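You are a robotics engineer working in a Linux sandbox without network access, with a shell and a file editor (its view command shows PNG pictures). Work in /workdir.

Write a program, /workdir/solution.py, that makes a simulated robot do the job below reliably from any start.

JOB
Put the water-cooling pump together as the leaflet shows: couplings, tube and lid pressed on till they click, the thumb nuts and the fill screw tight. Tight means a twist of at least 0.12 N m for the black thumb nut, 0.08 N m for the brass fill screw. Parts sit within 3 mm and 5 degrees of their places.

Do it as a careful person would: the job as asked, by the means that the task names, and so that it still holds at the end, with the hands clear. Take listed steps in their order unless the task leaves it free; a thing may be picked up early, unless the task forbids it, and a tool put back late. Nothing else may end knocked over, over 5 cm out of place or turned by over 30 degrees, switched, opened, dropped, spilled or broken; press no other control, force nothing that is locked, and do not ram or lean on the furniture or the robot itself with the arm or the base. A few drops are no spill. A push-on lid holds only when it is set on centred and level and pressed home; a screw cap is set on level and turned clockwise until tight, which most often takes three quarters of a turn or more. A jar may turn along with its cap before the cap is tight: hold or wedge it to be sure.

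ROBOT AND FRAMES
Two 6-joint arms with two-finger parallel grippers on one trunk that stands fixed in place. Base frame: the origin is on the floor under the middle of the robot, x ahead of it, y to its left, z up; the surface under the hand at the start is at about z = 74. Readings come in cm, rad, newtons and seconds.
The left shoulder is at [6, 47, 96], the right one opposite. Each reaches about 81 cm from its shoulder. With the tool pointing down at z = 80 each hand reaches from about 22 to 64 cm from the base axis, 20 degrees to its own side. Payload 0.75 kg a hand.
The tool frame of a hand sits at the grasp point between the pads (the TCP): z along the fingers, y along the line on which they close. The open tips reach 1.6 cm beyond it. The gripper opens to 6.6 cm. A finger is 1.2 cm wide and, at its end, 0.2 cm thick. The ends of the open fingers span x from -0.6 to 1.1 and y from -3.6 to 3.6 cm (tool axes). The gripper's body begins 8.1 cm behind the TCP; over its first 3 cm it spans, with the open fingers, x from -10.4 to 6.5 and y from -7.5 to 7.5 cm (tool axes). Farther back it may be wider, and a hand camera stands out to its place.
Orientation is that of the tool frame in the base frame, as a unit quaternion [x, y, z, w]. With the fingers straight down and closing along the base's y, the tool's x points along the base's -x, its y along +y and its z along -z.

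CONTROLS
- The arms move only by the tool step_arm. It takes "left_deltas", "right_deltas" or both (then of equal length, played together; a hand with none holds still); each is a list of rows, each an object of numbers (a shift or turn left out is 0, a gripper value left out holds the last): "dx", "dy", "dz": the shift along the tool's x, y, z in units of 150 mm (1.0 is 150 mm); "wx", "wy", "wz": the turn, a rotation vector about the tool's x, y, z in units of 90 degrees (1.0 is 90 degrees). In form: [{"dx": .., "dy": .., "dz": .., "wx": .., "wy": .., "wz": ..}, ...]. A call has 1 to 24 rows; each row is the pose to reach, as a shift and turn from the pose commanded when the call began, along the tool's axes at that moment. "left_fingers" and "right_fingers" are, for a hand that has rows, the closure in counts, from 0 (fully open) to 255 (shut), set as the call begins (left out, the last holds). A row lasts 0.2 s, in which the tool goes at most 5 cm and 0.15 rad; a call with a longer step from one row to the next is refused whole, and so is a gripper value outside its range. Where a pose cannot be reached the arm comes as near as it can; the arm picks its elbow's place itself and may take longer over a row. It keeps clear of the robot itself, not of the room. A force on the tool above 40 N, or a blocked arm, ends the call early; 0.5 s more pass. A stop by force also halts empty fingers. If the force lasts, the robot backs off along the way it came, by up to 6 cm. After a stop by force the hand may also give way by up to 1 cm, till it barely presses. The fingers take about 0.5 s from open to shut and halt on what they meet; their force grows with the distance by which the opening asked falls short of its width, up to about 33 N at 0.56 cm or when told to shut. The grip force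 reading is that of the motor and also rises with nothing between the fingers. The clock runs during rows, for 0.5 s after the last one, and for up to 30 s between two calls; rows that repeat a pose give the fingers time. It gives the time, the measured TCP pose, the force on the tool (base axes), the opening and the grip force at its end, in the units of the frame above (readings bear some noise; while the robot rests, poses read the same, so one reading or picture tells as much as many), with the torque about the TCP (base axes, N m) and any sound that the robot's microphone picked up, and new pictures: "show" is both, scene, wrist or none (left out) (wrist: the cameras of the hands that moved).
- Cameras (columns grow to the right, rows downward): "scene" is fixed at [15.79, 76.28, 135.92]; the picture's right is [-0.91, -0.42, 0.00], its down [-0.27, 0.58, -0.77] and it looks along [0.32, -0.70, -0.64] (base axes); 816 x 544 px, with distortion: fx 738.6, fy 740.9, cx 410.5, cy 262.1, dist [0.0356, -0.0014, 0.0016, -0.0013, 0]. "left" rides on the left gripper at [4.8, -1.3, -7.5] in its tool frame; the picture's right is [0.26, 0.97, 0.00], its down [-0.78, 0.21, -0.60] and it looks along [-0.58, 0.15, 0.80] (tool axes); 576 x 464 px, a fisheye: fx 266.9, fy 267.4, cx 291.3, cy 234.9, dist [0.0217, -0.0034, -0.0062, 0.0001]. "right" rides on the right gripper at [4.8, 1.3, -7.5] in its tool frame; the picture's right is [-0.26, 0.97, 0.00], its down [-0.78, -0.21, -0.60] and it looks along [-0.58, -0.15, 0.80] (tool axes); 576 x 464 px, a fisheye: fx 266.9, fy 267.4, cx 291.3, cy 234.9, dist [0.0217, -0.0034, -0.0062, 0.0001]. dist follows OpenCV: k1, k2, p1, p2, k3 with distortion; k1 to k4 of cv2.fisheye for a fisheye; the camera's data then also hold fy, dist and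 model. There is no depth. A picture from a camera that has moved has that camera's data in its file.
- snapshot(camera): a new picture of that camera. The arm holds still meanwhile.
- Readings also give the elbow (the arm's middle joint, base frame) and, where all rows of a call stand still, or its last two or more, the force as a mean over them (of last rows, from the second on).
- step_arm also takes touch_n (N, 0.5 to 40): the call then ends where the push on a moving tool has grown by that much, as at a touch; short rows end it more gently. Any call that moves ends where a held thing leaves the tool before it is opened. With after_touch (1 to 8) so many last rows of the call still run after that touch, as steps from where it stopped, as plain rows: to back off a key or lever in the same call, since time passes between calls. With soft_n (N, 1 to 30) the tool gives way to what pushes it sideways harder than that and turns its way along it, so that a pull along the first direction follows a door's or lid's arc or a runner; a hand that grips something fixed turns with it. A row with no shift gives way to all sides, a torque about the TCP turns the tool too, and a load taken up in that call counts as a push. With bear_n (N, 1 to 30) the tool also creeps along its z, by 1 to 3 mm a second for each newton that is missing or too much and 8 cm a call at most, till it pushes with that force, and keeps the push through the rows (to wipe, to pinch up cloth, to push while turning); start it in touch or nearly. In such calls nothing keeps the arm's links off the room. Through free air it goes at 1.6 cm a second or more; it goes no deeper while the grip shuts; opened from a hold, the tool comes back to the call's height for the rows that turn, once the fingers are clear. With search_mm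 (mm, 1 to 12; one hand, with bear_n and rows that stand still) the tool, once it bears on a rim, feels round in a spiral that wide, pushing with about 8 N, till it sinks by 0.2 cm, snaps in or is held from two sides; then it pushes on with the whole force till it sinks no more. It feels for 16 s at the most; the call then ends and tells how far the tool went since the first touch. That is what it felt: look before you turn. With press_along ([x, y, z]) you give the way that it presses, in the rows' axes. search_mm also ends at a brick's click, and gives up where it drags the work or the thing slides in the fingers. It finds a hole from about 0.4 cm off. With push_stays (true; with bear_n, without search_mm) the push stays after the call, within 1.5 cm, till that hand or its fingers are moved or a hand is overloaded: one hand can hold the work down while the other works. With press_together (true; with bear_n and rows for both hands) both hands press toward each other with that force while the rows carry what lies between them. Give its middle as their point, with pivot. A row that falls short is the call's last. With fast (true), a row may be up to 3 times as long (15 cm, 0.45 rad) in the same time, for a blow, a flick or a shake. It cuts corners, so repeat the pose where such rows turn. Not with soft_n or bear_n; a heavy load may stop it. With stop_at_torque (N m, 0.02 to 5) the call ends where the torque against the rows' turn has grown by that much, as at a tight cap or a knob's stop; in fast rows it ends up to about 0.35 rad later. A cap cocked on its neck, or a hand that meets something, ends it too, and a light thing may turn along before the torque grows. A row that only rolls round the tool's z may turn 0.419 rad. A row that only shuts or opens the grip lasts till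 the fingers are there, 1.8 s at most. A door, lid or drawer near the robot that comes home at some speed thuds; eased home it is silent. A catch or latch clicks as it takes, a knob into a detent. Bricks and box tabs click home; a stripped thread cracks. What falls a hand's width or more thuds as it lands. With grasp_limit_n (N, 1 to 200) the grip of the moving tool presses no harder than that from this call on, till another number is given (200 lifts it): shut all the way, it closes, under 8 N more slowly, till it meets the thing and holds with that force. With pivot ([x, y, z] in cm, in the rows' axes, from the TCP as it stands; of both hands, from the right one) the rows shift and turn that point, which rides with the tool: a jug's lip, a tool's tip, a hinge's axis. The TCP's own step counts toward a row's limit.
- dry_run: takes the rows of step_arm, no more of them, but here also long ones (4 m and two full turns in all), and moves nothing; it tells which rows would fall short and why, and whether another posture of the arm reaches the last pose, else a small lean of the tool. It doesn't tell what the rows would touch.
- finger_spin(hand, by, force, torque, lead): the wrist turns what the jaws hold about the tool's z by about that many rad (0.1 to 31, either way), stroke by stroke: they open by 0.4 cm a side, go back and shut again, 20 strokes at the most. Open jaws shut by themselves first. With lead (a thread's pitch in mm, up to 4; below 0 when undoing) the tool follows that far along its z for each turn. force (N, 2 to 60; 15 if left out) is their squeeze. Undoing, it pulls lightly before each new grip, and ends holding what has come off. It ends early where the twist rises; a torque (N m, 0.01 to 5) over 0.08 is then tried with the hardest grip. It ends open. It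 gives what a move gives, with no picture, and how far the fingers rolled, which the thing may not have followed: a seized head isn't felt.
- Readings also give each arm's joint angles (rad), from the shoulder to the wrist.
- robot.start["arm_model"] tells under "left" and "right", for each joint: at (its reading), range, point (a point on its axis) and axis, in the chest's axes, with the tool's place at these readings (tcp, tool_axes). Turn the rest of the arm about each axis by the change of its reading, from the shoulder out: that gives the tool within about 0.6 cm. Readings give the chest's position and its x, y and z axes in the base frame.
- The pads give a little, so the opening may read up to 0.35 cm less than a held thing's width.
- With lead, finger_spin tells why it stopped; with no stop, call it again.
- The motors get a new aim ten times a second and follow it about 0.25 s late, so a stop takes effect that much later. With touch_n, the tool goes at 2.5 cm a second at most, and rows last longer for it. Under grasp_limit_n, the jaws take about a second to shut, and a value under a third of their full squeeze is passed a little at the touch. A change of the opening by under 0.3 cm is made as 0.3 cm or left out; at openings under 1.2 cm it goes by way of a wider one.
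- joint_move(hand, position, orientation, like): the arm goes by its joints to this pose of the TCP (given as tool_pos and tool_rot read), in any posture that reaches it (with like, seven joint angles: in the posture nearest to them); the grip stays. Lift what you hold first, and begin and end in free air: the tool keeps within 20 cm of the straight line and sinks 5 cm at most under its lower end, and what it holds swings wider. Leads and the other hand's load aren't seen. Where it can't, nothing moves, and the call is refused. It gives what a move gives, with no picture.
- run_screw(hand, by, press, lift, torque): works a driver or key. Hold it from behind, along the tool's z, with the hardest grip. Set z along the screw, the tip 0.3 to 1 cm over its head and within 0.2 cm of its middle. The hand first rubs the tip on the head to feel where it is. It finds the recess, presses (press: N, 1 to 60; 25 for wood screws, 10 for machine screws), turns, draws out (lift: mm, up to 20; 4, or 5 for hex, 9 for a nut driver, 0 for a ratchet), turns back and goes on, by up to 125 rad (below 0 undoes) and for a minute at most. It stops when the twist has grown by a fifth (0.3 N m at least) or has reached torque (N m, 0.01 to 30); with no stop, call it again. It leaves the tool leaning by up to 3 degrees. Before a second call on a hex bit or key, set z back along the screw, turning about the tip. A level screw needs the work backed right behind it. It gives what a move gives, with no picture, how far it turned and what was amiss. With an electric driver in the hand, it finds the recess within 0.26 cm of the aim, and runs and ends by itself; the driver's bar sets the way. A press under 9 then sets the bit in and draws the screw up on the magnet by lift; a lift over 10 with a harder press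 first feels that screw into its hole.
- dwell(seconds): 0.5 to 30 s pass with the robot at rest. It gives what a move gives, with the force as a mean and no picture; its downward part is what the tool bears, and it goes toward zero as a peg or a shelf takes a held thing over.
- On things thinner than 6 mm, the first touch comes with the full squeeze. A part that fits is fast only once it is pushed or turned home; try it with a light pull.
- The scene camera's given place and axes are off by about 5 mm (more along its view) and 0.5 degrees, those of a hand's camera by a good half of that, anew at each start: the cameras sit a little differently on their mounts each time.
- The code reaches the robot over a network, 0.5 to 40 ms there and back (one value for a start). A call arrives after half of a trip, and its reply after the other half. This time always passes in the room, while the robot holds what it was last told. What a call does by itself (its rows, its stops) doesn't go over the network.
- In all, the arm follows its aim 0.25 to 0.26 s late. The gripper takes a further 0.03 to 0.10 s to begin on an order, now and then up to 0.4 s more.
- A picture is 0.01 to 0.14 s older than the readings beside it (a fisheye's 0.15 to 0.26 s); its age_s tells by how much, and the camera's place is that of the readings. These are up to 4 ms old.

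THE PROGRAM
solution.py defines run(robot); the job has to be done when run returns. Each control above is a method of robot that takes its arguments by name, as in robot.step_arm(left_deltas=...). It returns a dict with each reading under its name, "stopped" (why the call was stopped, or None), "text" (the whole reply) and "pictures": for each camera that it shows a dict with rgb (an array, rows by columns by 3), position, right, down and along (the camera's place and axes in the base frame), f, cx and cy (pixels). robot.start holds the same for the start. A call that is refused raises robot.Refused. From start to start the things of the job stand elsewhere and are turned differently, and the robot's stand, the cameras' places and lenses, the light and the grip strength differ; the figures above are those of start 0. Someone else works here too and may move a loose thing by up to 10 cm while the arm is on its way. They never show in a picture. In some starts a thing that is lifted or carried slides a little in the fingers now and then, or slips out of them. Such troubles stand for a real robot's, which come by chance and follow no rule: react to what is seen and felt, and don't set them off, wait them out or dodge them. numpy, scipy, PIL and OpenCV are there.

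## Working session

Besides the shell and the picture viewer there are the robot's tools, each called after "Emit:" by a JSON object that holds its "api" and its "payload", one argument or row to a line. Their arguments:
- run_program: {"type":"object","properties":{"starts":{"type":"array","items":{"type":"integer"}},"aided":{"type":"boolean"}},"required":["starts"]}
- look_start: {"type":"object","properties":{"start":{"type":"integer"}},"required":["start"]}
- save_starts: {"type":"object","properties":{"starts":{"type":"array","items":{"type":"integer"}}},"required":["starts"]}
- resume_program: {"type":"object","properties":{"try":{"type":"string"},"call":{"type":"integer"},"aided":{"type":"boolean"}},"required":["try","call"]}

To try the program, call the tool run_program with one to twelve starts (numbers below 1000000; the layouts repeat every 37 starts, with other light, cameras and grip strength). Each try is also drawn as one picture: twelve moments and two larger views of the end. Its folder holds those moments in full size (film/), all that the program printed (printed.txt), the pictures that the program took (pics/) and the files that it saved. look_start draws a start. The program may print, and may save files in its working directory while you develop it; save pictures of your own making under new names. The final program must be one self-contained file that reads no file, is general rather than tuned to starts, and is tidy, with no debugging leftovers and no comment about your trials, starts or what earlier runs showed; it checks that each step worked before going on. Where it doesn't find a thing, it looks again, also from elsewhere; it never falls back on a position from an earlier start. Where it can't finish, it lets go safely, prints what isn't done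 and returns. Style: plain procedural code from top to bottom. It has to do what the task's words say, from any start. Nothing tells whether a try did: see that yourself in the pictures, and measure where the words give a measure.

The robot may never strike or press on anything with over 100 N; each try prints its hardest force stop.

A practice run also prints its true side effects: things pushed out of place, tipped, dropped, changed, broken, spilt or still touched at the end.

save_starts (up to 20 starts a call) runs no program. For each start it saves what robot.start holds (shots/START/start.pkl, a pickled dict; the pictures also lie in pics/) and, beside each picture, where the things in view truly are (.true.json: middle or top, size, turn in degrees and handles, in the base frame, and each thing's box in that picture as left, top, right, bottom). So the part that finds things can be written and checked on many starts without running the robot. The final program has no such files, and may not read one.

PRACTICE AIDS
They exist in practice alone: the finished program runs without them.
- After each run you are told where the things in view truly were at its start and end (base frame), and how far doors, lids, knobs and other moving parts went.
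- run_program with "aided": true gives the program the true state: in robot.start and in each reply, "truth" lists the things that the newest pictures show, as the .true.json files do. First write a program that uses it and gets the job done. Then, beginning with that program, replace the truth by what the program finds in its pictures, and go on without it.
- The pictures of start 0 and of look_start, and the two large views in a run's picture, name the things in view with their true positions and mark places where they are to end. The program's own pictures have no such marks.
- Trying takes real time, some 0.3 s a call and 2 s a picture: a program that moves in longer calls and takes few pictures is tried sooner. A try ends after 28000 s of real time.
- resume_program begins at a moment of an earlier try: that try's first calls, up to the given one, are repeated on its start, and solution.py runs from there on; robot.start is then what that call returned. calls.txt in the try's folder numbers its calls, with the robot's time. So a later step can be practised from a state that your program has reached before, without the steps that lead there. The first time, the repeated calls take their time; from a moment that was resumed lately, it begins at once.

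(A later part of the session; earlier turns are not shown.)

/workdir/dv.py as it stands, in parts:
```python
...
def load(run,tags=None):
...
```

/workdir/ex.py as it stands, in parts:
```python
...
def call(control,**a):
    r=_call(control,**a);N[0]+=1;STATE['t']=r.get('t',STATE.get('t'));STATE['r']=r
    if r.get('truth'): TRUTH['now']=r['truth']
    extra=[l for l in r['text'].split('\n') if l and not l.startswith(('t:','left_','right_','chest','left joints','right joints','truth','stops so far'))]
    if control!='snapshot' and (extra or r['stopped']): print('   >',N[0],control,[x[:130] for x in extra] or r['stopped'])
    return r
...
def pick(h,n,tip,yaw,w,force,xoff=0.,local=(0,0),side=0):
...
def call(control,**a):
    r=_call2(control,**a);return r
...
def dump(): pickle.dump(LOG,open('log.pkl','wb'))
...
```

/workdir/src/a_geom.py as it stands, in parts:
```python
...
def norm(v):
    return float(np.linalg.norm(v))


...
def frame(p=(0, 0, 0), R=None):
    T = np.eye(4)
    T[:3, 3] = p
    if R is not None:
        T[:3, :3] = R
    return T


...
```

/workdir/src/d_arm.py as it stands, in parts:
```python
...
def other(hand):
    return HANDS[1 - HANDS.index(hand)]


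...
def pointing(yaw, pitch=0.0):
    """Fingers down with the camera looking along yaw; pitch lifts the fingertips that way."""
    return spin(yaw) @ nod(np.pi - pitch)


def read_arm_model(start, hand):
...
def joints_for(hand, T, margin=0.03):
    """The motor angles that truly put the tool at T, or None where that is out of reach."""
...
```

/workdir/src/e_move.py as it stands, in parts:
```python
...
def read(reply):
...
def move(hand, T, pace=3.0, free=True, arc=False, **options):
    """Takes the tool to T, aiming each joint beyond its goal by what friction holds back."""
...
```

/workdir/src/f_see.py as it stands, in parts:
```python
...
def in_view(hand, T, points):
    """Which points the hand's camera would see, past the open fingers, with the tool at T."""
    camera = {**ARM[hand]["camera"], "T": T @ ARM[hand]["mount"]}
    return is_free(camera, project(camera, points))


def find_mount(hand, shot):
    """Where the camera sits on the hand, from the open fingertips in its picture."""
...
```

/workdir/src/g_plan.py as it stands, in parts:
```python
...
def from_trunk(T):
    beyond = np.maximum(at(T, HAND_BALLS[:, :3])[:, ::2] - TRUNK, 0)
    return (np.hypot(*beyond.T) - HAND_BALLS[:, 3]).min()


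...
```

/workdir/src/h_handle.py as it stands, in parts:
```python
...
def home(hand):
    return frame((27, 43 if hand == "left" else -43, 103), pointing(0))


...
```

```bash
cd /workdir; cat src/h_handle.py
```

```text
# ---------------------------------------------------------------- handling things

def open_to(hand, width):
    return play(hand, [ARM[hand]["aim"]] * 2, **{hand + "_fingers": int(np.clip(38.2 * (6.6 - width), 0, 255))})


def shut(hand, force):
    return play(hand, [ARM[hand]["aim"]] * 3, **{hand + "_fingers": 255}, grasp_limit_n=force)


def settle(hand, T, tolerance=0.1, tries=3):
    """Moves to T until the readings show the tool within the tolerance. Returns what is left."""
    for _ in range(tries):
        move(hand, T, 1.2)
        miss = norm(gap(T, tool(hand))[:3] * [1, 1, 0.7])
        if miss < tolerance:
            break
    return miss


def rise(hand, height, pace=1.5):
    """Lifts the tool straight up, as far as the arm reaches."""
    for up in np.arange(height, 0.3, -1.0):
        if joints_for(hand, shifted(tool(hand), up * Z), 0.01) is not None:
            return move(hand, shifted(tool(hand), up * Z), pace)


def loaded_points(hand):
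    """The points of the gripper and of what it holds, in the tool frame."""
    arm = ARM[hand]
    points = hand_points(round(arm["width"], 1))
    if not arm["held"]:
        return points
    load = thing_points(arm["held"])
    return np.vstack([points, np.c_[at(arm["grip"], load[:, :3]), load[:, 3]]])


def leg_room(hand, A, B, arc, world, points):
    """The least gap around the hand on its way from A to B."""
    count = int(max(norm(gap(A, B)[:3]) / 1.5, np.abs(backward(hand, A) - backward(hand, B)).max() / 0.12)) + 2
    least = 2.0
    for share in np.linspace(0, 1, count):
        T = between(hand, A, B, share, arc)
        if from_trunk(T) < -0.6:
            return -1.0
        least = min(least, room(world, T, points), above_table(T, points))
    return least


def lifted(hand, T, z):
    """The reachable pose at height z that is nearest to being straight over T."""
    for back in (0, 2, 4, 7, 10, 14):
        U = shifted(T, max(0, z - T[2, 3]) * Z - back * way(radial(hand, T[:3, 3])))
        if joints_for(hand, U) is not None:
            return U


def route(hand, start, goal, world, points):
    """The lowest clear way between two poses: its least gap, and its legs as (pose, arc)."""
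    ends = min(1.2, *(min(room(world, T, points), above_table(T, points)) - 0.1 for T in (start, goal)))
    best = (-9.0, [(goal, True)])
    for z in max(start[2, 3], goal[2, 3]) + np.array([0, 2, 4, 7, 10, 14, 18, 23]):
        A, B = lifted(hand, start, z), lifted(hand, goal, z)
        if A is None or B is None:
            continue
        far = norm(gap(A, B)[:2]) > 1.5 or norm(gap(A, B)[3:]) > 0.15
        least = min(leg_room(hand, A, B, True, world, points) + (0 if far else 1.2 - ends),
                    leg_room(hand, start, A, False, world, points) + 1.2 - ends,
                    leg_room(hand, B, goal, False, world, points) + 1.2 - ends)
        best = max(best, (least, [(A, False), (B, True), (goal, False)]), key=lambda b: b[0])
        if least >= 1.2:
            break
    return best


def home(hand):
    return frame((27, 43 if hand == "left" else -43, 103), pointing(0))


def travel(hand, goal, pace=3.5):
    """Takes the hand to a pose by a clear way, with the other hand out of it."""
    if norm(tool(other(hand))[:3, 3] - home(other(hand))[:3, 3]) > 4 and STATE.get("busy") != hand:
        STATE["busy"] = other(hand)
        travel(other(hand), home(other(hand)))
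    STATE["busy"] = hand
    world, points = scenery(ARM[hand]["held"]), loaded_points(hand)
    least, legs = route(hand, tool(hand), goal, world, points)
    if least < 1.2:
        via = frame(ARM[hand]["shoulder"] + 40 * way(0.6 * radial(hand, goal[:3, 3])) + 4 * Z, pointing(0))
        first, second = route(hand, tool(hand), via, world, points), route(hand, via, goal, world, points)
        if min(first[0], second[0]) > least:
            least, legs = min(first[0], second[0]), first[1] + second[1]
    if least < 0:
        raise Mishap("there is no clear way")
    for T, arc in legs:
        if norm(gap(tool(hand), T) * [1, 1, 1, 10, 10, 10]) > 0.5:
            move(hand, T, pace if arc else 0.7 * pace, arc=arc)


def top_of(name, T):
    return at(T, thing_points(name)[:, :3])[:, 2].max()


def view_over(hand, name, T):
    """A pose near grasp T from which the camera sees the thing well."""
    points, world = at(THINGS[name], thing_points(name)[:, :3]), scenery()
    clear, ahead = points[:, 2].max() - at(T, [0.35, 0, 1.6])[2], np.cross(T[:3, 1], Z)
    best = (-9, shifted(T, 2.5 * Z))
    for up, back in itertools.product((2.5, 4.5, 1.2, 0.6), (0, 2, 4, 6, 9, -2, -4)):
        U = shifted(T, (clear + up) * Z - back * ahead)
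        worth = in_view(hand, U, points).mean() - 0.015 * abs(back) - 0.02 * abs(up - 2.5)
        if worth > best[0] and strain(hand, U, 6.6, world, 0) < np.inf:
            best = (worth, U)
    return best[1]


def check_place(pic, name, reach):
    """Updates the pose of a resting thing from a close picture. False if it isn't there."""
    P = THINGS[name]
    spread = (0.6, 0.06, 0.006 if stance(P) else 0.02, 0.12)
    T, score, count, _ = refit(pic, name, P, spread, reach)
    note("check", name, score, count, gap(P, T))
    if score > 0.55 and count > 15:
        THINGS[name] = T
    return score > 0.55 and count > 15


def check_grip(hand, pic, loose=1.0):
    """Updates the pose of the held thing in the fingers from a picture."""
    arm = ARM[hand]
    name, T = arm["held"], tool(hand)
    if abs(arm["width"] - WIDTHS[kind(name)]) > (0.25 if name == "ring" else 0.5):
        arm["held"] = None
        THINGS.pop(name)
        raise Mishap("the %s is not in the fingers" % name)
    turn = np.kron(np.eye(2), T[:3, :3])
    cov = turn @ np.diag(np.array([0.2, 0.04, 0.12, 0.015, 0.08, 0.04]) * loose) ** 2 @ turn.T
    centre = at(THINGS[name], arm["point"]) if name != "ring" else at(T, [0.3, 0, 1.5])
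    P, score, count, _ = fit(pic, shape_of(name), THINGS[name], (THINGS[name], centre, cov), reaches=(8, 4, 2))
    note("grip", name, score, count, gap(arm["grip"], inv(T) @ P), arm["width"])
    if score > 0.5:
        arm["grip"], THINGS[name] = inv(T) @ P, P
    return score


def grasp_at(name, plan):
    """Looks at a thing from close by and closes the fingers on it as planned."""
    hand, T, before = plan["hand"], plan["tool"], THINGS[name]
    arm, grip = ARM[hand], inv(T) @ before
    if arm["width"] < 6.4:
        open_to(hand, 6.6)
    travel(hand, view_over(hand, name, T))
    pic = look(hand)
    if not check_place(pic, name, 25):
        THINGS.pop(name)
        raise Mishap("the %s is not where it was" % name)
    show(pic, name)
    T = THINGS[name] @ inv(grip)
    if norm(gap(before, THINGS[name])[:3]) > 1.5 or joints_for(hand, T, 0.01) is None:
        raise Mishap("the %s lies elsewhere" % name)
    if plan["opening"] < 6.4:
        open_to(hand, plan["opening"])
    clear = top_of(name, THINGS[name]) - at(T, [0.35, 0, 1.6])[2] + 0.8
    over = shifted(T, min(clear, tool(hand)[2, 3] - T[2, 3]) * Z)
    if norm(gap(tool(hand), over)[:2]) > 3:
        travel(hand, over)
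    settle(hand, over, 0.2, 2)
    miss = settle(hand, T, 0.12)
    arm["grip"], arm["point"] = squared(name, inv(tool(hand)) @ THINGS[name], plan["point"]), plan["point"]
    shut(hand, GRIPS[kind(name)][4])
    note("took", name, miss, arm["width"])
    arm["held"] = name


def take(name, plan):
    grasp_at(name, plan)
    rise(plan["hand"], 3.0)
    pic = look(plan["hand"])
    check_grip(plan["hand"], pic)
    show(pic, name)


def holding(hand, P):
    """The tool pose that holds the held thing at P."""
    return P @ inv(ARM[hand]["grip"])


def release(hand, width, up):
    arm = ARM[hand]
    THINGS[arm["held"]] = tool(hand) @ arm["grip"]
    arm["held"] = None
    play(hand, [arm["q"] - SAG])
    open_to(hand, width)
    rise(hand, up)


def set_down(hand, P):
    """Puts the held thing on the table at about P and sees how it has come to rest."""
    name = ARM[hand]["held"]
    travel(hand, shifted(holding(hand, P), 2.0 * Z))
    check_grip(hand, look(hand))
    settle(hand, shifted(holding(hand, P), 0.5 * Z), 0.3, 2)
    move(hand, shifted(tool(hand), (holding(hand, P)[2, 3] - 0.08 - tool(hand)[2, 3]) * Z), 0.5)
    T = tool(hand)
    note("down", name, gap(P, T @ ARM[hand]["grip"]))
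    release(hand, GRIPS[kind(name)][3], 2.0)
    THINGS[name] = resting(name, P[:3, :3], middle(name))
    rise(hand, top_of(name, THINGS[name]) + 1.0 - at(tool(hand), [0.35, 0, 1.6])[2])
    open_to(hand, 6.6)
    move(hand, view_over(hand, name, T), 2.0)
    pic = look(hand)
    show(pic, name)
    if not check_place(pic, name, 12):
        THINGS.pop(name)
        raise Mishap("the %s did not stay where it was put" % name)


def first_possible(plans):
    return next((plan for plan in plans if arm_gets_there(plan["hand"], plan["tool"])), None)


def relay(name, keep_off=()):
    """Puts a part, or else what keeps the hand from it, on a better spot."""
    plan = first_possible(relay_plans(name, keep_off))
    if plan is None and in_the_way(name):
        P = THINGS[name]
        keep_off = [*keep_off, ([drum(12, -6, 6, "clear")], inv(frame(middle(name, P))), middle(name, P), 9.0)]
        name = in_the_way(name)
        plan = first_possible(relay_plans(name, keep_off))
    if plan is None:
        raise Mishap("the %s can't be grasped" % name)
    note("relay", name, plan["hand"], plan["tool"][:3, 3], plan["pitch"], plan["skew"], plan["place"][:3, 3])
    take(name, plan)
    set_down(plan["hand"], plan["place"])


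def bring(name):
    """Gets a part upright into a hand that can mount it, by way of the table where needed."""
    for _ in range(6):
        plan = first_possible(mounting_plans(name, THINGS[name], scenery(), {}))
        if plan:
            note("bring", name, plan["hand"], plan["tool"][:3, 3])
            take(name, plan)
            return plan["hand"]
        relay(name)
    raise Mishap("the %s does not get to the pump" % name)


def slide_pump(plan):
    """Draws the pump, which is too heavy to carry, over the mat."""
    hand = plan["hand"]
    grasp_at("body", plan)
    start, goal = tool(hand), holding(hand, plan["place"])
    goal[2, 3] = start[2, 3] + 0.5
    move(hand, shifted(start, 0.5 * Z), 0.5)
    move(hand, goal, 1.0)
    note("slid", gap(goal, tool(hand)), ARM[hand]["force"])
    release(hand, 6.6, 0)
    THINGS["body"] = frame(np.r_[THINGS["body"][:2, 3], TABLE], spin(heading(THINGS["body"][:3, 0])))
    rise(hand, top_of("body", THINGS["body"]) + 3 - at(tool(hand), [0.35, 0, 1.6])[2])
    if not check_place(look(hand), "body", 25):
        THINGS.pop("body")
        raise Mishap("the pump is not where it was drawn to")


def place_pump(must):
    """Moves the pump to where the hands can work on it from above, if that is needed or pays."""
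    for _ in range(12):
        plan = first_possible(pump_plans(must or pump_cost(THINGS["body"]) == np.inf))
        if plan is None:
            return
        note("pump", plan["hand"], plan["pitch"], plan["place"][:3, 3], plan["blockers"], plan["cost"])
        if not plan["blockers"]:
            return slide_pump(plan)
        shape = SHAPES["body"]
        swept = [(shape, inv(T), T[:3, 3], 11.0) for T in slide_path(THINGS["body"], plan["place"])[::-2]]
        STATE["pump goal"] = plan["place"]
        try:
            relay(plan["blockers"][0], swept)
        finally:
            del STATE["pump goal"]
```

```bash
cd /workdir; cat ex.py dv.py solution.py pl.py st.py sh.py zz.py
```

```text
from dv import *
import os
PICS=[];N=[0];TRUTH={}
_call=call
def call(control,**a):
    r=_call(control,**a);N[0]+=1;STATE['t']=r.get('t',STATE.get('t'));STATE['r']=r
    if r.get('truth'): TRUTH['now']=r['truth']
    extra=[l for l in r['text'].split('\n') if l and not l.startswith(('t:','left_','right_','chest','left joints','right joints','truth','stops so far'))]
    if control!='snapshot' and (extra or r['stopped']): print('   >',N[0],control,[x[:130] for x in extra] or r['stopped'])
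    return r
import dv;dv.call=call
KIND={'pump body':'body','orange impeller':'impeller','red seal ring':'ring','white pump top':'top','blue strainer':'strainer','black thumb nut':'nut','chrome hose coupling':'coupling','clear reservoir tube':'tube','black reservoir lid':'lid','brass fill screw':'screw','fitting holder':'fitting holder','seal holder':'seal holder'}
def from_truth(L):
    out={}
    for t in L:
        k=KIND.get(t['name'])
        if not k: continue
        n=k
        if k in('nut','coupling'): n=f"{k} {1+sum(kind(x)==k for x in out)}"
        if t['tilt']<45: T=frame(t['centre'][:2]+[75.33 if k=='ring' else 74],spin(t['yaw']*DEG))
        else:
            R=align(Z,way((t['yaw']+(-90 if k=='tube' else 0))*DEG));T=frame(t['centre']-R@bounds(SHAPES[k])[0],R)
        out[n]=T
    return out
def rel(kinds):
    L=TRUTH['now'];b=[t for t in L if t['name']=='pump body']
    if b: TRUTH['b']=b[0]
    B=truth_pose(TRUTH['b'])
    for t in L:
        if KIND.get(t['name']) in kinds:
            p=at(inv(B),t['centre'])
            if norm(p[:2])<10: print('   truth',t['name'],p[:2],np.array(t['foot_top_z'])-74,'tilt',t['tilt'],'size',t['size'],'dyaw',t['yaw']-TRUTH['b']['yaw'],'body',TRUTH['b']['centre'],TRUTH['b']['yaw'])
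def keep(pic,names,label,crop=300):
    im=draw(pic,[(shape_of(n),THINGS[n]) for n in names],z=1.5,crop=None)
    im=im[:480,110:750].copy();cv2.putText(im,label,(5,15),0,.5,(0,255,255),1)
    cv2.imwrite(f'k{len(PICS):02d}.jpg',im);PICS.append(label)
def checkpoint(name):
    print('CHECKPOINT',name,N[0],STATE['t'])
    os.makedirs('/workdir/ck',exist_ok=True)
    pickle.dump((ARM,THINGS,MOUNTED,SIGHTINGS,N,TRUTH),open(f"/workdir/ck/{STATE['t']:.1f}_{forward('left',ARM['left']['q'])[0,3]:.2f}.pkl",'wb'))
def begin(robot):
    STATE['robot']=robot;STATE['t']=robot.start['t']
    if robot.start['t']>0:
        f=min(glob.glob('/workdir/ck/*.pkl'),key=lambda f:np.abs(np.array(os.path.basename(f)[:-4].split('_'),float)-[robot.start['t'],robot.start['left_tool_pos'][0]])@[1,10]);print(f)
        for a,b in zip((ARM,THINGS,MOUNTED,SIGHTINGS,N,TRUTH),pickle.load(open(f,'rb'))):
            a.clear();a.update(b) if isinstance(a,dict) else a.extend(b)
        return False
    for h in HANDS: read_arm_model(robot.start,h)
    read(robot.start)
    for h in HANDS:
        ARM[h]['aim']=ARM[h]['q']-SAG;s,M=find_mount(h,robot.start['pictures'][h]);ARM[h]['mount']=ARM[h]['seen mount']=M;print(h,'mount',s)
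    THINGS.update(from_truth(robot.start['truth']));TRUTH['now']=robot.start['truth'];TRUTH['b']=[t for t in TRUTH['now'] if 'body' in t['name']][0]
    return True
def calibrate(h):
    c=THINGS['body'][:3,3];pics=[];move(other(h),frame((28,-45 if h=='left' else 45,102),pointing(0)))
    for yaw,pitch,z in((0,0,94),(70,0,91),(-70,0,91),(-30,25,92),(30,25,92),(0,-15,91)):
        a=radial(h,c)+yaw*DEG
        for back in np.arange(0,30,2.):
            T=frame(np.r_[(c-way(a)*(3+pitch*.25)-way(radial(h,c))*back)[:2],z],pointing(a,pitch*DEG))
            if joints_for(h,T,.08) is not None: break
        move(h,T);pics.append(look(h))
    for it in range(2):
        S=[s for s in SIGHTINGS if s[0]!=h]
        for pic in pics:
            pic['T']=forward(h,pic['q']+ARM[h]['zero'])@ARM[h]['mount']
            for n in('body','top','fitting holder','seal holder','impeller','lid'):
                if n not in THINGS or not is_free(pic,project(pic,middle(n))[None])[0]: continue
                T,s,k,cov=refit(pic,n,THINGS[n],(2,1,.06,.08),45 if it==0 else 9)
                if s>.6 and k>25: S.append(sighting(pic,n,T,cov))
        THINGS.update(adjust(S,THINGS,[x for x in HANDS if any(s[0]==x for s in S)]));print(len(S),'zero',ARM[h]['zero']/DEG)
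    SIGHTINGS[:]=S
def closure(w): return int(np.clip((6.6-w)/6.6*255*.99,0,255))
def grip(h,w,**o):
    return play(h,[ARM[h]['aim']]*3,**{h+'_fingers':closure(w) if w else 255},**o)
def settle(h,T,tol=.06,tries=4,pace=1.):
    for i in range(tries):
        move(h,T,pace);e=gap(T,tool(h))
        if norm(e[:2])<tol and abs(e[2])<2*tol: break
    return i+1,e[:3]*10
def travel(h,T,z=None):
    z=z or max(87,T[2,3]);T0=tool(h)
    if T0[2,3]<z-.5: move(h,shifted(T0,(z-T0[2,3])*Z),2)
    move(h,shifted(T,(z-T[2,3])*Z))
    if T[2,3]<z-.1: move(h,T,2)
def pick(h,n,tip,yaw,w,force,xoff=0.,local=(0,0),side=0):
    a=ARM[h]
    def goal(): R=pointing(yaw);return frame(at(THINGS[n],(*local,tip+1.6))-R[:,0]*xoff+R[:,1]*side,R)
    top=bounds(shape_of(n))[0][2]*2
    travel(h,shifted(goal(),(top-tip+2.5)*Z));grip(h,w)
    pic=look(h);T,s,k,_=refit(pic,n,THINGS[n],(.8,.05,.01,.1),25)
    if s<.55:
        C=[v for m,v in from_truth(TRUTH['now']).items() if kind(m)==kind(n)];THINGS[n]=min(C,key=lambda v:norm(v[:3,3]-THINGS[n][:3,3]));print('MOVED',n,THINGS[n][:3,3])
        travel(h,shifted(goal(),(top-tip+2.5)*Z));pic=look(h);T,s,k,_=refit(pic,n,THINGS[n],(.8,.05,.01,.1),30);assert s>.55
    print(n,'before grasp',round(s,2),k,gap(THINGS[n],T));THINGS[n]=T;keep(pic,[n],'pre '+n)
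    print(' settle',settle(h,shifted(goal(),(top-tip+.4)*Z),.1,2),settle(h,goal(),.1,4))
    G=inv(tool(h))@THINGS[n];r=grip(h,0,grasp_limit_n=force);print(' width',a['width'],r[h+'_finger_force'],'grip',G[:3,3])
    G[1,3]-=at(G,(*local,0))[1]+side;a['held'],a['grip']=n,G
    move(h,shifted(tool(h),4*Z),1.5);inhand(h,look(h))
def inhand(h,pic):
    a=ARM[h];n=a['held'];T,s,k,_=refit(pic,n,THINGS[n],(.15,.05,.03,.03),6)
    d=inv(tool(h))@T;print(' in hand',round(s,2),k,d[:3,3],'d',gap(a['grip'],d),'w',a['width'])
    if s>.5: a['grip']=d;THINGS[n]=T
    keep(pic,[n,'body'],'held '+n);assert a['width']>.2 and s>.3
def seat_tool(h,seat,yaw):
    a=ARM[h];B=THINGS['body'];G=a['grip']
    if a['held']=='top': R=B[:3,:3]@G[:3,:3].T
    else: R=pointing(yaw);R=align(R@G[:3,2],Z)@R
    return frame(at(B,seat)-R@G[:3,3],R)
def hover(h,seat,yaw,above):
    travel(h,shifted(seat_tool(h,seat,yaw),(above+1.2)*Z),max(88,seat_tool(h,seat,yaw)[2,3]+above+2));pic=look(h)
    T,s,k,_=refit(pic,'body',THINGS['body'],(.4,.1,.006,.03),9);print(' pump',round(s,2),k,gap(THINGS['body'],T))
    if s>.5: THINGS['body']=T
    inhand(h,pic)
def where(h): return at(inv(THINGS['body']),(tool(h)@ARM[h]['grip'])[:3,3])
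def lower(h,seat,yaw,zs,off=(0,0,0)):
    print(' settle',settle(h,shifted(seat_tool(h,seat,yaw),zs[0]*Z+off)))
    for z in zs[1:]:
        move(h,shifted(seat_tool(h,seat,yaw),z*Z+off),.4,free=False);print('  aim',z,'at',where(h)-seat,'F',ARM[h]['force'],'w',ARM[h]['width'])
def let_go(h,w,up=4):
    a=ARM[h];n=a['held'];THINGS[n]=tool(h)@a['grip'];play(h,[a['q']-SAG]);grip(h,w);a['held']=None
    move(h,shifted(tool(h),up*Z),1);pic=look(h);keep(pic,[n,'body'],'let go '+n);rel([kind(n)]);return pic
def mount(n,seat): MOUNTED[n]=np.array(seat,float);THINGS.pop(n)
def near_yaw(h,p,yaws): return min(yaws,key=lambda y:abs(wrap(y-radial(h,p))))
def aim_at(h,seat,yaw,above,tol=.06,tries=4):
    for i in range(tries):
        settle(h,shifted(seat_tool(h,seat,yaw),above*Z),tol,3);pic=look(h);a=ARM[h];n=a['held']
        T,s,k,_=refit(pic,'body',THINGS['body'],(.3,.03,.003,.02),6)
        if s>.5: THINGS['body']=T
        T2,s2,k2,_=refit(pic,n,THINGS[n],(.15,.03,.02,.03),4)
        if s2>.5: a['grip']=inv(tool(h))@T2;THINGS[n]=T2
        e=where(h)-seat;print('  aim_at',round(s,2),k,round(s2,2),k2,'off',e)
        if norm(e[:2])<tol: break
    keep(pic,[n,'body'],'aim '+n)
def down(h,d,pace=.5,**o):
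    r=move(h,shifted(tool(h),-d*Z),pace,**o);return r
def still(h,n=3,**o):
    a=ARM[h];r=call('step_arm',**{h+'_deltas':[{}]*n},**o);a['aim']=a['q'].copy();return r
def roll(h,to,rate=.41,hold=0,**o):
    a=ARM[h];by=to-a['aim'][5];k=int(abs(by)/rate)+1
    r=call('step_arm',**{h+'_deltas':[{'wz':float(by*min(i+1,k)/k/(np.pi/2))} for i in range(k+hold)]},**o)
    a['aim']=a['aim']+np.r_[0,0,0,0,0,by]
    if r['stopped']: a['aim']=a['q'].copy()
    return r
def snap(): call('snapshot',camera='scene')
def force_ck(robot,prefix,n):
    STATE['robot']=robot;STATE['t']=robot.start['t']
    for a,b in zip((ARM,THINGS,MOUNTED,SIGHTINGS,N,TRUTH),pickle.load(open(glob.glob(f'/workdir/ck/{prefix}*')[0],'rb'))):
        a.clear();a.update(b) if isinstance(a,dict) else a.extend(b)
    read(robot.start);N[0]=n
    for h in HANDS: ARM[h]['aim']=ARM[h]['q']-SAG
def tnut(k='nut'):
    L=TRUTH['now'];b=[t for t in L if t['name']=='pump body']
    if b: TRUTH['b']=b[0]
    b=TRUTH['b'];t=min([t for t in L if KIND.get(t['name'])==k],key=lambda t:norm(np.array(t['centre'][:2])-tool('left')[:2,3]+[1,.4]))
    return t['yaw']-b['yaw'],b['yaw'],t['foot_top_z'][0]
import dv as _dv
LOG=[]
def note(*a): print(f"{N[0]:4d}",*[round(float(x),2) if isinstance(x,(float,np.floating)) else x for x in a])
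def show(pic,*names):
    names=[n for n in names if n in THINGS];keep(pic,names,' '.join(names)+f' {N[0]}')
_dv.note=note;_dv.show=show
_call2=call
def call(control,**a):
    r=_call2(control,**a);return r
_play=_dv.play
def play(h,aims,**o):
    r=_play(h,aims,**o);LOG.append((h,ARM[h]['q'].copy(),ARM[h]['aim'].copy(),r[h+'_wrist_force'],r[h+'_moment'],ARM[h]['held']));return r
_dv.play=play
settle=_dv.settle;travel=_dv.travel
def dump(): pickle.dump(LOG,open('log.pkl','wb'))
def renumber():
    pass
def fix_truth():
    import dv
    g=getattr(dv,'_gauge',np.zeros(3))
def refind(n):
    C=[v for m,v in from_truth(TRUTH['now']).items() if kind(m)==kind(n)]
    C=[v for v in C if all(norm(v[:2,3]-T[:2,3])>2 for m,T in THINGS.items() if kind(m)==kind(n))]
    h=STATE['busy'];THINGS[n]=min(C,key=lambda v:norm(v[:3,3]-tool(h)[:3,3]));print('REFOUND',n,THINGS[n][:3,3])
def tbring(n):
    for i in range(4):
        try: return bring(n)
        except Mishap as e:
            print('MISHAP',e)
            if n not in THINGS: refind(n)
def rough_mat():
    c=THINGS['fitting holder'][:3,3] if 'fitting holder' in THINGS else np.array([40,-18])
    p=np.array([T[:3,3] for T in THINGS.values()])
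    STATE['mat']=[(np.array([1.,0]),p[:,0].min()-3),(np.array([0,1.]),c[1]-17),(np.array([0,-1.]),-(c[1]+58)),(np.array([-1.,0]),-(c[0]+19))]
def leave(h,n,w,up):
    release(h,w,up);pic=look(h);P=THINGS[n];T,s,k,_=refit(pic,n,frame(at(THINGS['body'],SEATS[n]),align(P[:3,2],Z)@P[:3,:3]),(.3,.2,.06,.02));THINGS[n]=T
    note('left',n,s,k,at(inv(THINGS['body']),T[:3,3])-SEATS[n],T[:3,2]);show(pic,n,'body');rel([kind(n)]);mount(n,SEATS[n]);checkpoint(n)
_agt=_dv.arm_gets_there
def arm_gets_there(h,T): N[0]+=1;return _agt(h,T)
_dv.arm_gets_there=arm_gets_there
def resume(robot,n):
    begin(robot);N[0]=n;rough_mat()
RAW=[]
_look=_dv.look
def look(h):
    pic=_look(h);a=ARM[h]
    RAW.append(dict(n=N[0],hand=h,shot=STATE['r']['pictures'][h],T=pic['T'],q=a['q'].copy(),tool=tool(h),w=a['width'],held=a['held'],things={k:v.copy() for k,v in THINGS.items()},mounted=dict(MOUNTED),truth=STATE['r'].get('truth')))
    pickle.dump(RAW[-1],open(f'raw{N[0]:04d}.pkl','wb'));RAW.clear()
    return pic
_dv.look=look
def raw(run,n):
    d=pickle.load(open(f'/workdir/runs/{run}/raw{n:04d}.pkl','rb'));pic=prepare(d['shot']);pic.update(T=d['T'],hand=d['hand'],q=d['q']);hide_fingers(pic,d['tool'],d['w'])
    THINGS.clear();THINGS.update(d['things']);MOUNTED.clear();MOUNTED.update(d['mounted']);return pic,d
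def cameras():
    d=pickle.load(open('/workdir/shots/7/start.pkl','rb'));keep_=[(ARM[h]['q'],ARM[h]['width']) for h in HANDS];read(d)
    for h in HANDS: find_mount(h,d['pictures'][h])
    for h,(q,w) in zip(HANDS,keep_): ARM[h]['q'],ARM[h]['width']=q,w
import glob,pickle,sys,time
for f in sorted(glob.glob('/workdir/src/[a-y]_*.py')): exec(compile(open(f).read(),f,'exec'))
np.set_printoptions(suppress=True,precision=2,linewidth=200)
def draw(pic,items,z=2,gamma=.7,crop=None):
    im=(255*(pic['rgb'][...,::-1]/255.)**gamma).astype(np.uint8)
    im=cv2.resize(im,None,fx=z,fy=z,interpolation=cv2.INTER_CUBIC)
    allp=[]
    for k,(sh,T) in enumerate(items):
        e=edges(pic,sh,T,[it for j,it in enumerate(items) if j!=k])
        for u in e['pixels']: cv2.circle(im,tuple(((u+.5)*z-.5).round().astype(int)),1 if z>2 else 0,(255,0,255) if k==0 else (0,255,255),-1)
        allp.append(e['pixels'])
    if crop:
        c=allp[0].mean(0) if len(allp[0]) else np.array([288,200]);im=cv2.getRectSubPix(im,(int(crop*z),int(crop*z)),tuple(map(float,c*z)))
    return im
def sheet(ims,n,name='v/a.png'):
    ims=list(ims)
    while len(ims)%n: ims.append(ims[0]*0)
    cv2.imwrite(name,np.vstack([np.hstack(ims[i:i+n]) for i in range(0,len(ims),n)]))
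def tool_of(r,h): return frame(r[h+'_tool_pos'],Rotation.from_quat(r[h+'_tool_rot']).as_matrix())
def mount_of(pic,tool,w):
    cov=np.diag([.25,.25,.25,.005,.005,.005])**2
    T=slide(pic,finger_edges(w),tool,20)[1]
    T,s,n,_=fit(pic,finger_edges(w),T,(tool,pic['T'][:3,3],cov),reaches=(8,4,2))
    return inv(T)@pic['T'],s
def load(run,tags=None):
    D=pickle.load(open(f'runs/{run}/log.pkl','rb'));M={};out=[]
    for h in ('left','right'):
        c=[mount_of(prepare(r['pictures'][h]),tool_of(r,h),6.6) for r in [D['start']]+[e['r'] for e in D['log'] if h in e['r'].get('pictures',{}) and e['r'].get(h+'_gripper_width',0)>6.5][:5]]
        M[h]=max(c,key=lambda x:x[1])[0]
    for e in D['log']:
        h=e['hand']
        if h in e['r'].get('pictures',{}) and (tags is None or any(t in (e['tag'] or '') for t in tags)):
            e['shot']=e['r']['pictures'][h];e['mount']=M[h];e['start']=D['start'];e['run']=run;out.append(e)
    return out
def pic_of(e):
    pic=prepare(e['shot']);hide_fingers(pic,pic['T']@inv(e['mount']),e['r'][e['hand']+'_gripper_width']);return pic
def bundle(model,P,keys,items,iters=4,intr=False,minscore=.55):
    # items: dict(e,T,cov,[others],[centre])
    groups=sorted({(i['e']['run'],i['e']['hand']) for i in items}) if intr else []
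    I={g:np.zeros(3) for g in groups};nk=len(keys);N=nk+3*len(groups)+1
    for it in range(iters):
        A=np.eye(N)*10;A[nk:-1,nk:-1]*=.002;bb=np.zeros(N);sc=[];rs=[];sh=model(P)
        for i in items:
            pic=pic_of(i['e']);g=(i['e']['run'],i['e']['hand'])
            if intr: pic['f']+=I[g][0];pic['fy']+=I[g][0];pic['cx']+=I[g][1];pic['cy']+=I[g][2]
            ot=i.get('others',())
            if 'prior' not in i:
                i['prior']=(i['T'],i['T'][:3,3],i['cov']);i['T']=slide(pic,sh,i['T'],i.get('reach',30),ot)[1]
            T,s,n,_=fit(pic,sh,i['T'],i['prior'],ot,reaches=(7,4,2) if it<2 else (3,2));i['T']=T;i['score']=s;sc.append(s)
            if s<minscore*(.6 if it<2 else 1): continue
            eye=pic['T'][:3,3];step=3*norm(T[:3,3]-eye)/pic['f'];le=at(inv(T),eye)
            e=edges(pic,sh,T,ot);L0=outline(sh,le,step)[0];idx=np.abs(e['local'][:,None]-L0).sum(2).argmin(1)
            u,off,wt=measure(pic,e,T,4 if it<2 else 2);pts=at(T,e['local'])
            slope=np.stack([((project(pic,pts+.01*a)-u)*e['normal']).sum(1)/.01 for a in(X,Y,Z)],1)
            Jp=np.zeros((len(u),N))
            for j,k in enumerate(keys):
                L1=outline(model({**P,k:P[k]+1e-6}),le,step)[0]
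                if len(L1)==len(L0): Jp[:,j]=(((L1-L0)[idx]@T[:3,:3].T)*slope).sum(1)/1e-6
            Jp[np.abs(Jp)>500]=0
            if intr:
                j=nk+3*groups.index(g);Jp[:,j]=((u-[pic['cx'],pic['cy']])*e['normal']).sum(1)/pic['f'];Jp[:,j+1:j+3]=e['normal']
            Jp[:,-1]=np.sign(e['step'][:,0])*(e['gloss']==0)*(1 if intr else 0)
            Jm=np.c_[slope,np.cross(pts-T[:3,3],slope),Jp];wt=wt/(1+(off/(2 if it<2 else .8))**2)**2;rs.append(np.sqrt((wt*off**2).sum()/wt.sum()))
            wt*=min(1,60/wt.sum())/.36
            H=(Jm.T*wt)@Jm;gg=(Jm.T*wt)@off;S=np.linalg.inv(i['cov']);H[:6,:6]+=S;gg[:6]+=S@gap(T,i['prior'][0])
            K=H[6:,:6]@np.linalg.inv(H[:6,:6]);A+=H[6:,6:]-K@H[:6,6:];bb+=gg[6:]-K@gg[:6]
        dp=np.linalg.solve(A,bb)
        for k,v in zip(keys,dp):P[k]=round(float(P[k]+v),3)
        for j,g in enumerate(groups): I[g]+=dp[nk+3*j:nk+3*j+3]
        if it in(0,iters-2,iters-1): print(P,np.round([np.mean(sc),np.min(sc),np.mean(rs),dp[-1]],2),len(rs))
    if intr: print(I)
    return P
RUNS=[f'005_start{s}' for s in (0,2,7,27)]
def truth_pose(t): return frame(t['centre'][:2]+[74],rot(Z*t['yaw']*DEG))
import sys,re; sys.path.insert(0,'/workdir')
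from ex import *
def yaw():
    snap();t=[t for t in TRUTH['now'] if 'screw' in t['name']][0];b=[t for t in TRUTH['now'] if 'body' in t['name']]
    return t['yaw'],t['foot_top_z'],t['tilt'],b and (b[0]['yaw'],b[0]['centre'])
def run(robot):
    resume(robot,542);n='screw';h='left';a=ARM[h]
    z=at(THINGS['body'],SEATS[n])[2]+.76+1.55+1.1
    play(h,[a['q']-SAG]);note(yaw())
    for i in range(8):
        r=roll(h,2.85,.41 if i<2 else .12,stop_at_torque=.1) if i<2 else roll(h,0,.125,stop_at_torque=.1)
        if i>=2 and not r['stopped']: r=roll(h,2.85,.125,stop_at_torque=.1)
        note(i,a['q'][5],r[h+'_moment'],a['force'],a['width'],yaw())
        if r['stopped']: break
        open_to(h,3.2);roll(h,-2.85);z-=.1
        R=tool(h)[:3,:3];R=align(R[:,2],-Z)@R;p=at(THINGS['body'],SEATS[n]);p[2]=z
        note('miss',settle(h,frame(p-.15*R[:,0],R),.1,2));shut(h,200)
    checkpoint('tight')
    for k in range(3):
        play(h,[a['q']-SAG]*2);r=roll(h,a['q'][5]+.3,.03,stop_at_torque=.12+.04*k);note(k,a['q'][5],r[h+'_moment'],a['force'],a['width'],yaw())
from ex import *
import st,sys,dv
def rough_mat():
    c=THINGS['fitting holder'][:3,3] if 'fitting holder' in THINGS else np.array([40,-18])
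    p=np.array([T[:3,3] for T in THINGS.values()])
    STATE['mat']=[(np.array([1.,0]),p[:,0].min()-3),(np.array([0,1.]),c[1]-17),(np.array([0,-1.]),-(c[1]+58)),(np.array([-1.,0]),-(c[0]+22))]
def setup(s):
    d=pickle.load(open(f'shots/{s}/start.pkl','rb'));THINGS.clear();MOUNTED.clear()
    for h in HANDS: read_arm_model(d,h)
    THINGS.update(from_truth(st.things(s)));rough_mat()
O=[]
def fake():
    dv.arm_gets_there=lambda h,T:True
    dv.note=lambda *a:None
    def take(n,plan): ARM[plan['hand']]['held']=n;STATE['plan']=plan
    def set_down(h,P):
        n=ARM[h]['held'];O.append((n[:3] if n!=STATE['cur'] else '')+'.'+h[0]+('^' if stance(P)>stance(THINGS[n]) else '')+('~' if STATE['plan']['skew'] else ''));THINGS[n]=P;ARM[h]['held']=None
    def slide_pump(plan): O.append(f" {THINGS['body'][:2,3].round()}->{plan['place'][:2,3]}{plan['hand'][0]}{plan['pitch']} {gap(THINGS['body'],plan['place'])[5]/DEG:.0f}deg");THINGS['body']=plan['place']
    dv.take,dv.set_down,dv.slide_pump=take,set_down,slide_pump
def sim(s,setup=setup):
    setup(s);t0=time.time();O.clear();STATE['cur']='';O.append(f"L{s} ")
    try: dv.place_pump(False)
    except Mishap as e: O.append(str(e))
    O.append(f" c{pump_cost(THINGS['body']):.1f} [{time.time()-t0:.0f}s]")
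    for n in SEATS if pump_cost(THINGS['body'])<np.inf else ():
        O.append(' '+n[0]);STATE['cur']=n
        if n not in THINGS: O.append('?');continue
        try: h=dv.bring(n);O.append(h[0].upper());ARM[h]['held']=None;mount(n,SEATS[n])
        except Mishap as e: O.append('FAIL');THINGS.pop(n)
    print(''.join(O),f'{time.time()-t0:.0f}s',flush=True)
if __name__=='__main__':
    fake()
    for s in eval(sys.argv[1]): sim(s)
import json,pickle,numpy as np,collections,glob
def things(s):
    out=[]
    for c in ('scene','left','right'):
        for t in json.load(open(f'shots/{s}/pics/000_{c}.true.json'))['things']:
            if not any(o['name']==t['name'] and o['centre']==t['centre'] for o in out): out.append(t)
    return out
if __name__=='__main__':
  D=collections.defaultdict(list)
  for s in list(range(39))+[74]:
    d=pickle.load(open(f'shots/{s}/start.pkl','rb'))
    T=things(s)
    for t in T: D[t['name']].append(t['centre']+[t['yaw'],t['tilt']]+t['size']+t['foot_top_z'])
    b=[t for t in T if t['name']=='pump body'][0]
    print(s,len(T),b['centre'],b['yaw'],d['chest position'],np.round(d['arm_model']['left']['point'][1],0),d['left_tool_pos'],d['right_tool_pos'],np.round(d['pictures']['scene']['position']))
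  np.set_printoptions(suppress=True,linewidth=200)
  for k,v in D.items():
    v=np.array(v);print(k,len(v));print('  ',v.min(0));print('  ',v.max(0))
import sys,glob,cv2,numpy as np
fs=sorted(glob.glob(f'runs/{sys.argv[1]}/k*.jpg'));idx=eval(sys.argv[2]) if len(sys.argv)>2 else range(len(fs))
ims=[cv2.imread(fs[i]) for i in idx];n=3
while len(ims)%n: ims.append(ims[0]*0)
cv2.imwrite('v/a.png',np.vstack([np.hstack(ims[i:i+n]) for i in range(0,len(ims),n)]))
from ex import *
run=sys.argv[1];ims=[]
for a in sys.argv[2:]:
    n,name,crop=(a.split(',')+['90'])[:3];pic,d=raw(run,int(n))
    if d['held']: THINGS[d['held']]=THINGS[d['held']]
    T,s,k,cov=refit(pic,name,THINGS[name],(.3,.05,.03,.03),8);print(n,name,s,k,gap(THINGS[name],T),np.sqrt(np.diag(cov)))
    ims.append(cv2.resize(draw(pic,[(shape_of(name),T)],z=480//int(crop),crop=int(crop)),(480,480)))
sheet(ims,3)
```

View /workdir/start0/pics/000_scene.png

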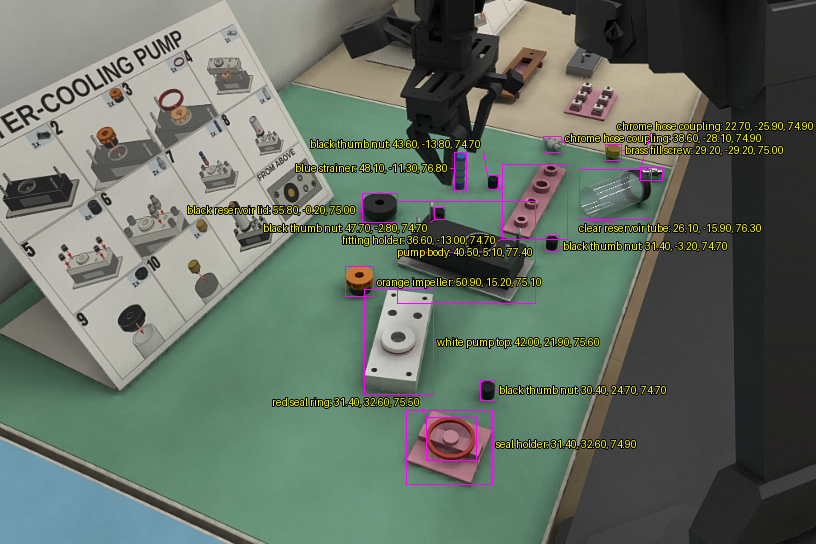

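```bash
cd /workdir; ls runs; ls shots/7 shots/7/pics; cat shots/7/pics/000_left.true.json | head -c 2500; echo; ls ck; ls runs/036*
```

```text
003_start0
004_start0
005_start0
005_start2
005_start27
005_start7
006_start39
006_start7
007_start7
008_start7
009_start7
010_start7
011_start7
012_start7
013_start7
014_start2
014_start7
015_start7
016_start7
017_start2
018_start7
019_start7
020_start7
021_start7
022_start7
023_start7
024_start7
025_start7
026_start7
027_start7
028_start7
029_start7
030_start7
031_start7
032_start7
033_start7
034_start7
035_start7
036_start7
shots/7:
pics
start.pkl

shots/7/pics:
000_left.json
000_left.png
000_left.true.json
000_right.json
000_right.png
000_right.true.json
000_scene.json
000_scene.png
000_scene.true.json
{"time_s": 0.0, "things": [{"name": "pump body", "centre": [38.3, 10.3, 77.4], "size": [16.0, 8.8, 6.9], "yaw": 89.0, "tilt": 0, "foot_top_z": [74.0, 80.9], "box": [199, 99, 331, 191]}, {"name": "orange impeller", "centre": [49.9, 17.0, 75.1], "size": [3.4, 3.4, 2.3], "yaw": -111.0, "tilt": 0, "foot_top_z": [74.0, 76.3], "box": [280, 218, 303, 244]}, {"name": "red seal ring", "centre": [30.0, 24.7, 75.5], "size": [4.9, 4.8, 0.4], "yaw": -101.0, "tilt": 0, "foot_top_z": [75.3, 75.7], "box": [365, 96, 404, 137]}, {"name": "white pump top", "centre": [46.2, 29.2, 75.6], "size": [14.0, 5.6, 3.2], "yaw": -127.0, "tilt": 0, "foot_top_z": [74.0, 77.2], "box": [332, 179, 381, 264]}, {"name": "blue strainer", "centre": [37.2, -2.6, 76.8], "size": [1.6, 1.6, 5.6], "yaw": -43.0, "tilt": 0, "foot_top_z": [74.0, 79.6], "box": [148, 117, 178, 139]}, {"name": "black thumb nut", "centre": [44.6, -4.9, 74.7], "size": [1.6, 1.6, 1.5], "yaw": -29.0, "tilt": 0, "foot_top_z": [74.0, 75.5]}, {"name": "black thumb nut", "centre": [24.0, -20.9, 74.7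], "size": [1.6, 1.6, 1.5], "yaw": -111.0, "tilt": 0, "foot_top_z": [74.0, 75.5], "box": [63, 20, 84, 43]}, {"name": "black thumb nut", "centre": [28.2, -22.2, 74.7], "size": [1.6, 1.6, 1.5], "yaw": -148.0, "tilt": 0, "foot_top_z": [74.0, 75.5], "box": [55, 47, 76, 69]}, {"name": "black thumb nut", "centre": [25.1, 5.6, 74.7], "size": [1.6, 1.6, 1.5], "yaw": 46.0, "tilt": 0, "foot_top_z": [74.0, 75.5], "box": [239, 33, 256, 48]}, {"name": "chrome hose coupling", "centre": [46.4, -10.1, 74.9], "size": [1.8, 1.8, 3.5], "yaw": -79.0, "tilt": 90, "foot_top_z": [74.0, 75.8]}, {"name": "chrome hose coupling", "centre": [49.8, 9.0, 74.9], "size": [1.8, 1.8, 3.5], "yaw": 176.0, "tilt": 90, "foot_top_z": [74.0, 75.8], "box": [233, 208, 245, 231]}, {"name": "clear reservoir tube", "centre": [25.2, -12.3, 76.3], "size": [4.9, 4.8, 9.0], "yaw": 167.0, "tilt": 91, "foot_top_z": [73.9, 78.8], "box": [56, -16, 168, 83]}, {"name": "black reservoir lid", "centre": [28.3, -28.5, 75.0], "size": [4.9, 4.9, 2.1], "yaw": -119.0, "tilt": 0, "foot_top_z": [74.0, 76.1], "box": [15, 32, 63, 92]}, {"name": "brass fill screw", "centre": [44.5, -17.4, 75.0], "size": [2.2, 2.2, 2.0], "yaw": -13.0, "tilt": 0, "foot_top_z": [74.0, 76.0], "box": [75, 154, 92, 172]}, {"name": "fitting holder", "centre": [36.6, -18.0, 74.7], "size": [19.0, 4.0, 1.4], "yaw": -90.0, "tilt": 0, "foot_top_z": [74.0, 75.4], "box": [32, 65, 146, 153]}, {"name": "seal holder", "centre": [30.0,
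104.0_40.32.pkl
108.7_40.24.pkl
109.9_40.49.pkl
113.2_40.37.pkl
115.6_38.21.pkl
147.4_29.20.pkl
160.3_38.31.pkl
163.8_38.29.pkl
170.4_38.44.pkl
194.7_36.49.pkl
202.7_36.23.pkl
204.7_36.02.pkl
207.0_36.40.pkl
208.7_36.13.pkl
209.0_36.43.pkl
210.4_36.16.pkl
215.0_29.23.pkl
253.4_31.54.pkl
289.7_29.15.pkl
33.2_38.83.pkl
33.2_38.86.pkl
33.9_38.46.pkl
340.5_38.93.pkl
363.1_40.97.pkl
392.1_30.70.pkl
395.7_30.57.pkl
396.4_30.70.pkl
412.1_30.65.pkl
412.2_30.60.pkl
457.2_27.65.pkl
470.3_27.65.pkl
570.4_43.50.pkl
585.8_28.96.pkl
600.9_29.04.pkl
675.8_43.40.pkl
693.6_29.15.pkl
70.5_38.04.pkl
706.8_29.30.pkl
76.3_27.80.pkl
783.2_39.35.pkl
799.1_29.04.pkl
803.8_29.10.pkl
905.1_29.13.pkl
calls.txt
film
film.png
pics
printed.txt
solution.py
```

```bash
cd /workdir; grep -h -i "heard" runs/03*/printed.txt | head -5; cat > an30.py <<'E'
from ex import *
d=pickle.load(open('shots/7/start.pkl','rb'))
for h in HANDS: read_arm_model(d,h)
read(d)
for h in HANDS: s,M=find_mount(h,d['pictures'][h]);ARM[h]['mount']=M
G=np.array([(x,y,75.) for x in range(18,68,2) for y in range(-48,52,2)])
def cover(h,T):
    eye=(T@ARM[h]['mount'])[:3,3];v=G-eye;dist=np.linalg.norm(v,axis=1)
    ok=in_view(h,T,G)
    # trunk occlusion
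    for s in np.linspace(0,1,12):
        p=G-v*s;ok&=~((p[:,0]<16.7)&(p[:,2]<83))
    return ok*np.clip((44-dist)/14,0,1)
C=[]
for x in (24,28,32,38,44,50):
  for y in (4,10,16,22,28,34,40):
    for z in (89,93,98):
      for yaw in range(-150,180,30):
        for pitch in (-15,0,15,30):
            Ts=[frame((x,s*y,z),pointing(s*yaw*DEG,pitch*DEG)) for s in (1,-1)]
            q=joints_for('left',Ts[0],.15)
            if q is None or q[2]<.6 or q[2]>2.4 or abs(q[5])>2.5 or q[4]>1.95 or q[4]<.5 or abs(q[3])>.7 or from_trunk(Ts[0])<3: continue
            C.append(((x,y,z,yaw,pitch),cover('left',Ts[0])+cover('right',Ts[1]),q))
print(len(C))
tot=np.zeros(len(G));pick=[]
M=np.array([c[1] for c in C])
def val(t): return -np.exp(-t*.8).mean(-1)
for i in range(8):
    k=val(tot+M).argmax();pick.append(k);tot=tot+M[k]
for r in range(3):
    for i in range(8):
        tot=tot-M[pick[i]];pick[i]=val(tot+M).argmax();tot=tot+M[pick[i]]
for k in pick: print(C[k][0],C[k][2])
print(np.round(tot.reshape(25,-1)[::2,::3],1))
E
python3 an30.py
```

```text
   > 267 step_arm ['heard: snap']
   > 414 step_arm ['heard: snap']
   > 479 step_arm ['heard: snap']
3900
(32, 22, 93, 0, -15) [-0.68  0.22  1.75 -0.17  1.38 -0.63]
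(38, 40, 89, -120, -15) [-0.37  0.04  2.15  0.32  0.93  1.53]
(44, 10, 89, -150, -15) [-0.87  0.65  1.19  0.27  1.27  1.67]
(38, 34, 89, -120, -15) [-0.54  0.12  2.05  0.31  1.    1.38]
(28, 16, 89, -30, -15) [-0.9   0.36  1.69 -0.1   1.34 -0.35]
(50, 28, 89, -60, -15) [-0.47  0.66  1.17  0.14  1.53  0.56]
(50, 10, 89, 60, -15) [-0.61  0.88  0.77 -0.26  1.48 -1.63]
(44, 34, 93, -90, -15) [-0.45  0.29  1.65  0.24  1.32  1.05]
[[1.1 1.1 2.3 2.  2.7 2.8 1.3 1.5 2.9 1.5 1.3 2.8 2.7 2.  2.3 1.1 1.1]
 [2.4 3.  2.6 2.  3.  3.7 3.  3.2 2.6 3.2 3.  3.6 3.  2.  2.6 3.  2.3]
 [2.8 3.2 2.8 3.  4.4 4.9 3.4 3.8 4.5 3.7 2.9 4.8 4.3 3.  2.8 3.2 2.7]
 [2.8 3.4 3.9 5.  5.  5.4 4.1 4.2 5.3 4.2 4.1 5.4 4.9 5.  3.9 3.3 2.7]
 [2.3 3.6 3.9 5.9 5.  5.7 3.9 5.4 5.4 5.4 3.4 5.7 4.  5.9 2.9 2.6 2.3]
 [3.2 3.5 3.8 5.  6.  4.5 3.7 4.6 4.  4.6 3.6 4.5 5.  5.  3.8 3.5 3.2]
 [2.1 3.4 4.  5.9 6.  5.5 4.7 3.6 5.6 3.6 4.6 5.5 6.  5.9 4.  3.4 2.1]
 [2.  4.  4.2 4.6 3.9 4.6 3.5 3.5 3.3 3.5 3.4 4.6 3.9 4.6 4.1 4.  2. ]
 [3.  4.  5.  4.5 3.7 5.2 3.2 2.8 2.9 2.8 3.2 5.2 3.7 4.5 5.  4.  3. ]
 [2.9 4.  4.8 4.3 4.4 4.7 4.4 3.8 4.4 3.8 3.9 4.7 3.4 3.3 4.8 4.  2.9]
 [2.7 3.9 4.  2.8 3.1 2.9 3.1 3.6 4.7 3.6 3.2 2.9 3.1 2.7 3.9 3.8 2.6]
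 [2.3 3.3 3.3 2.1 2.7 2.3 2.6 3.3 3.9 3.3 2.6 1.3 2.6 2.  3.3 3.3 2.2]
 [1.2 2.1 1.7 1.5 1.5 1.2 1.  2.4 3.6 2.4 1.1 1.2 2.4 1.5 1.7 2.  1.1]]
```

```bash
cd /workdir; df -h . | tail -1; free -m | head -2; cat > solution.py <<'E'
import sys; sys.path.insert(0,'/workdir')
from ex import *
VIEWS=[(28,16,89,-30,-15),(30,24,100,0,5),(32,32,90,60,-10),(38,40,91,-20,10),(38,34,89,-120,-15),(46,34,93,-90,0),(50,26,89,-50,-15),(44,10,89,-150,-15),(40,10,92,0,15),(49,10,89,60,-15)]
def run(robot):
    STATE['robot']=robot
    for h in HANDS: read_arm_model(robot.start,h)
    read(robot.start);out=[]
    for h in HANDS: ARM[h]['aim']=ARM[h]['q']-SAG
    for h,s in (('left',1),('right',-1)):
        move(other(h),home(other(h)),3.5,arc=True)
        for x,y,z,yaw,pitch in VIEWS:
            move(h,frame((x,s*y,z),pointing(s*yaw*DEG,pitch*DEG)),3.5,arc=True)
            r=call('snapshot',camera=h);out.append(dict(hand=h,shot=r['pictures'][h],q=ARM[h]['q'].copy(),w=ARM[h]['width'],truth=r['truth']))
    pickle.dump(dict(start=dict(robot.start),views=out),open('survey.pkl','wb'))
E
```

```text
/dev/vda        252G  2.7G   79G   4% /
               total        used        free      shared  buff/cache   available
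Mem:            3984         345        3581          13         279        3639
```

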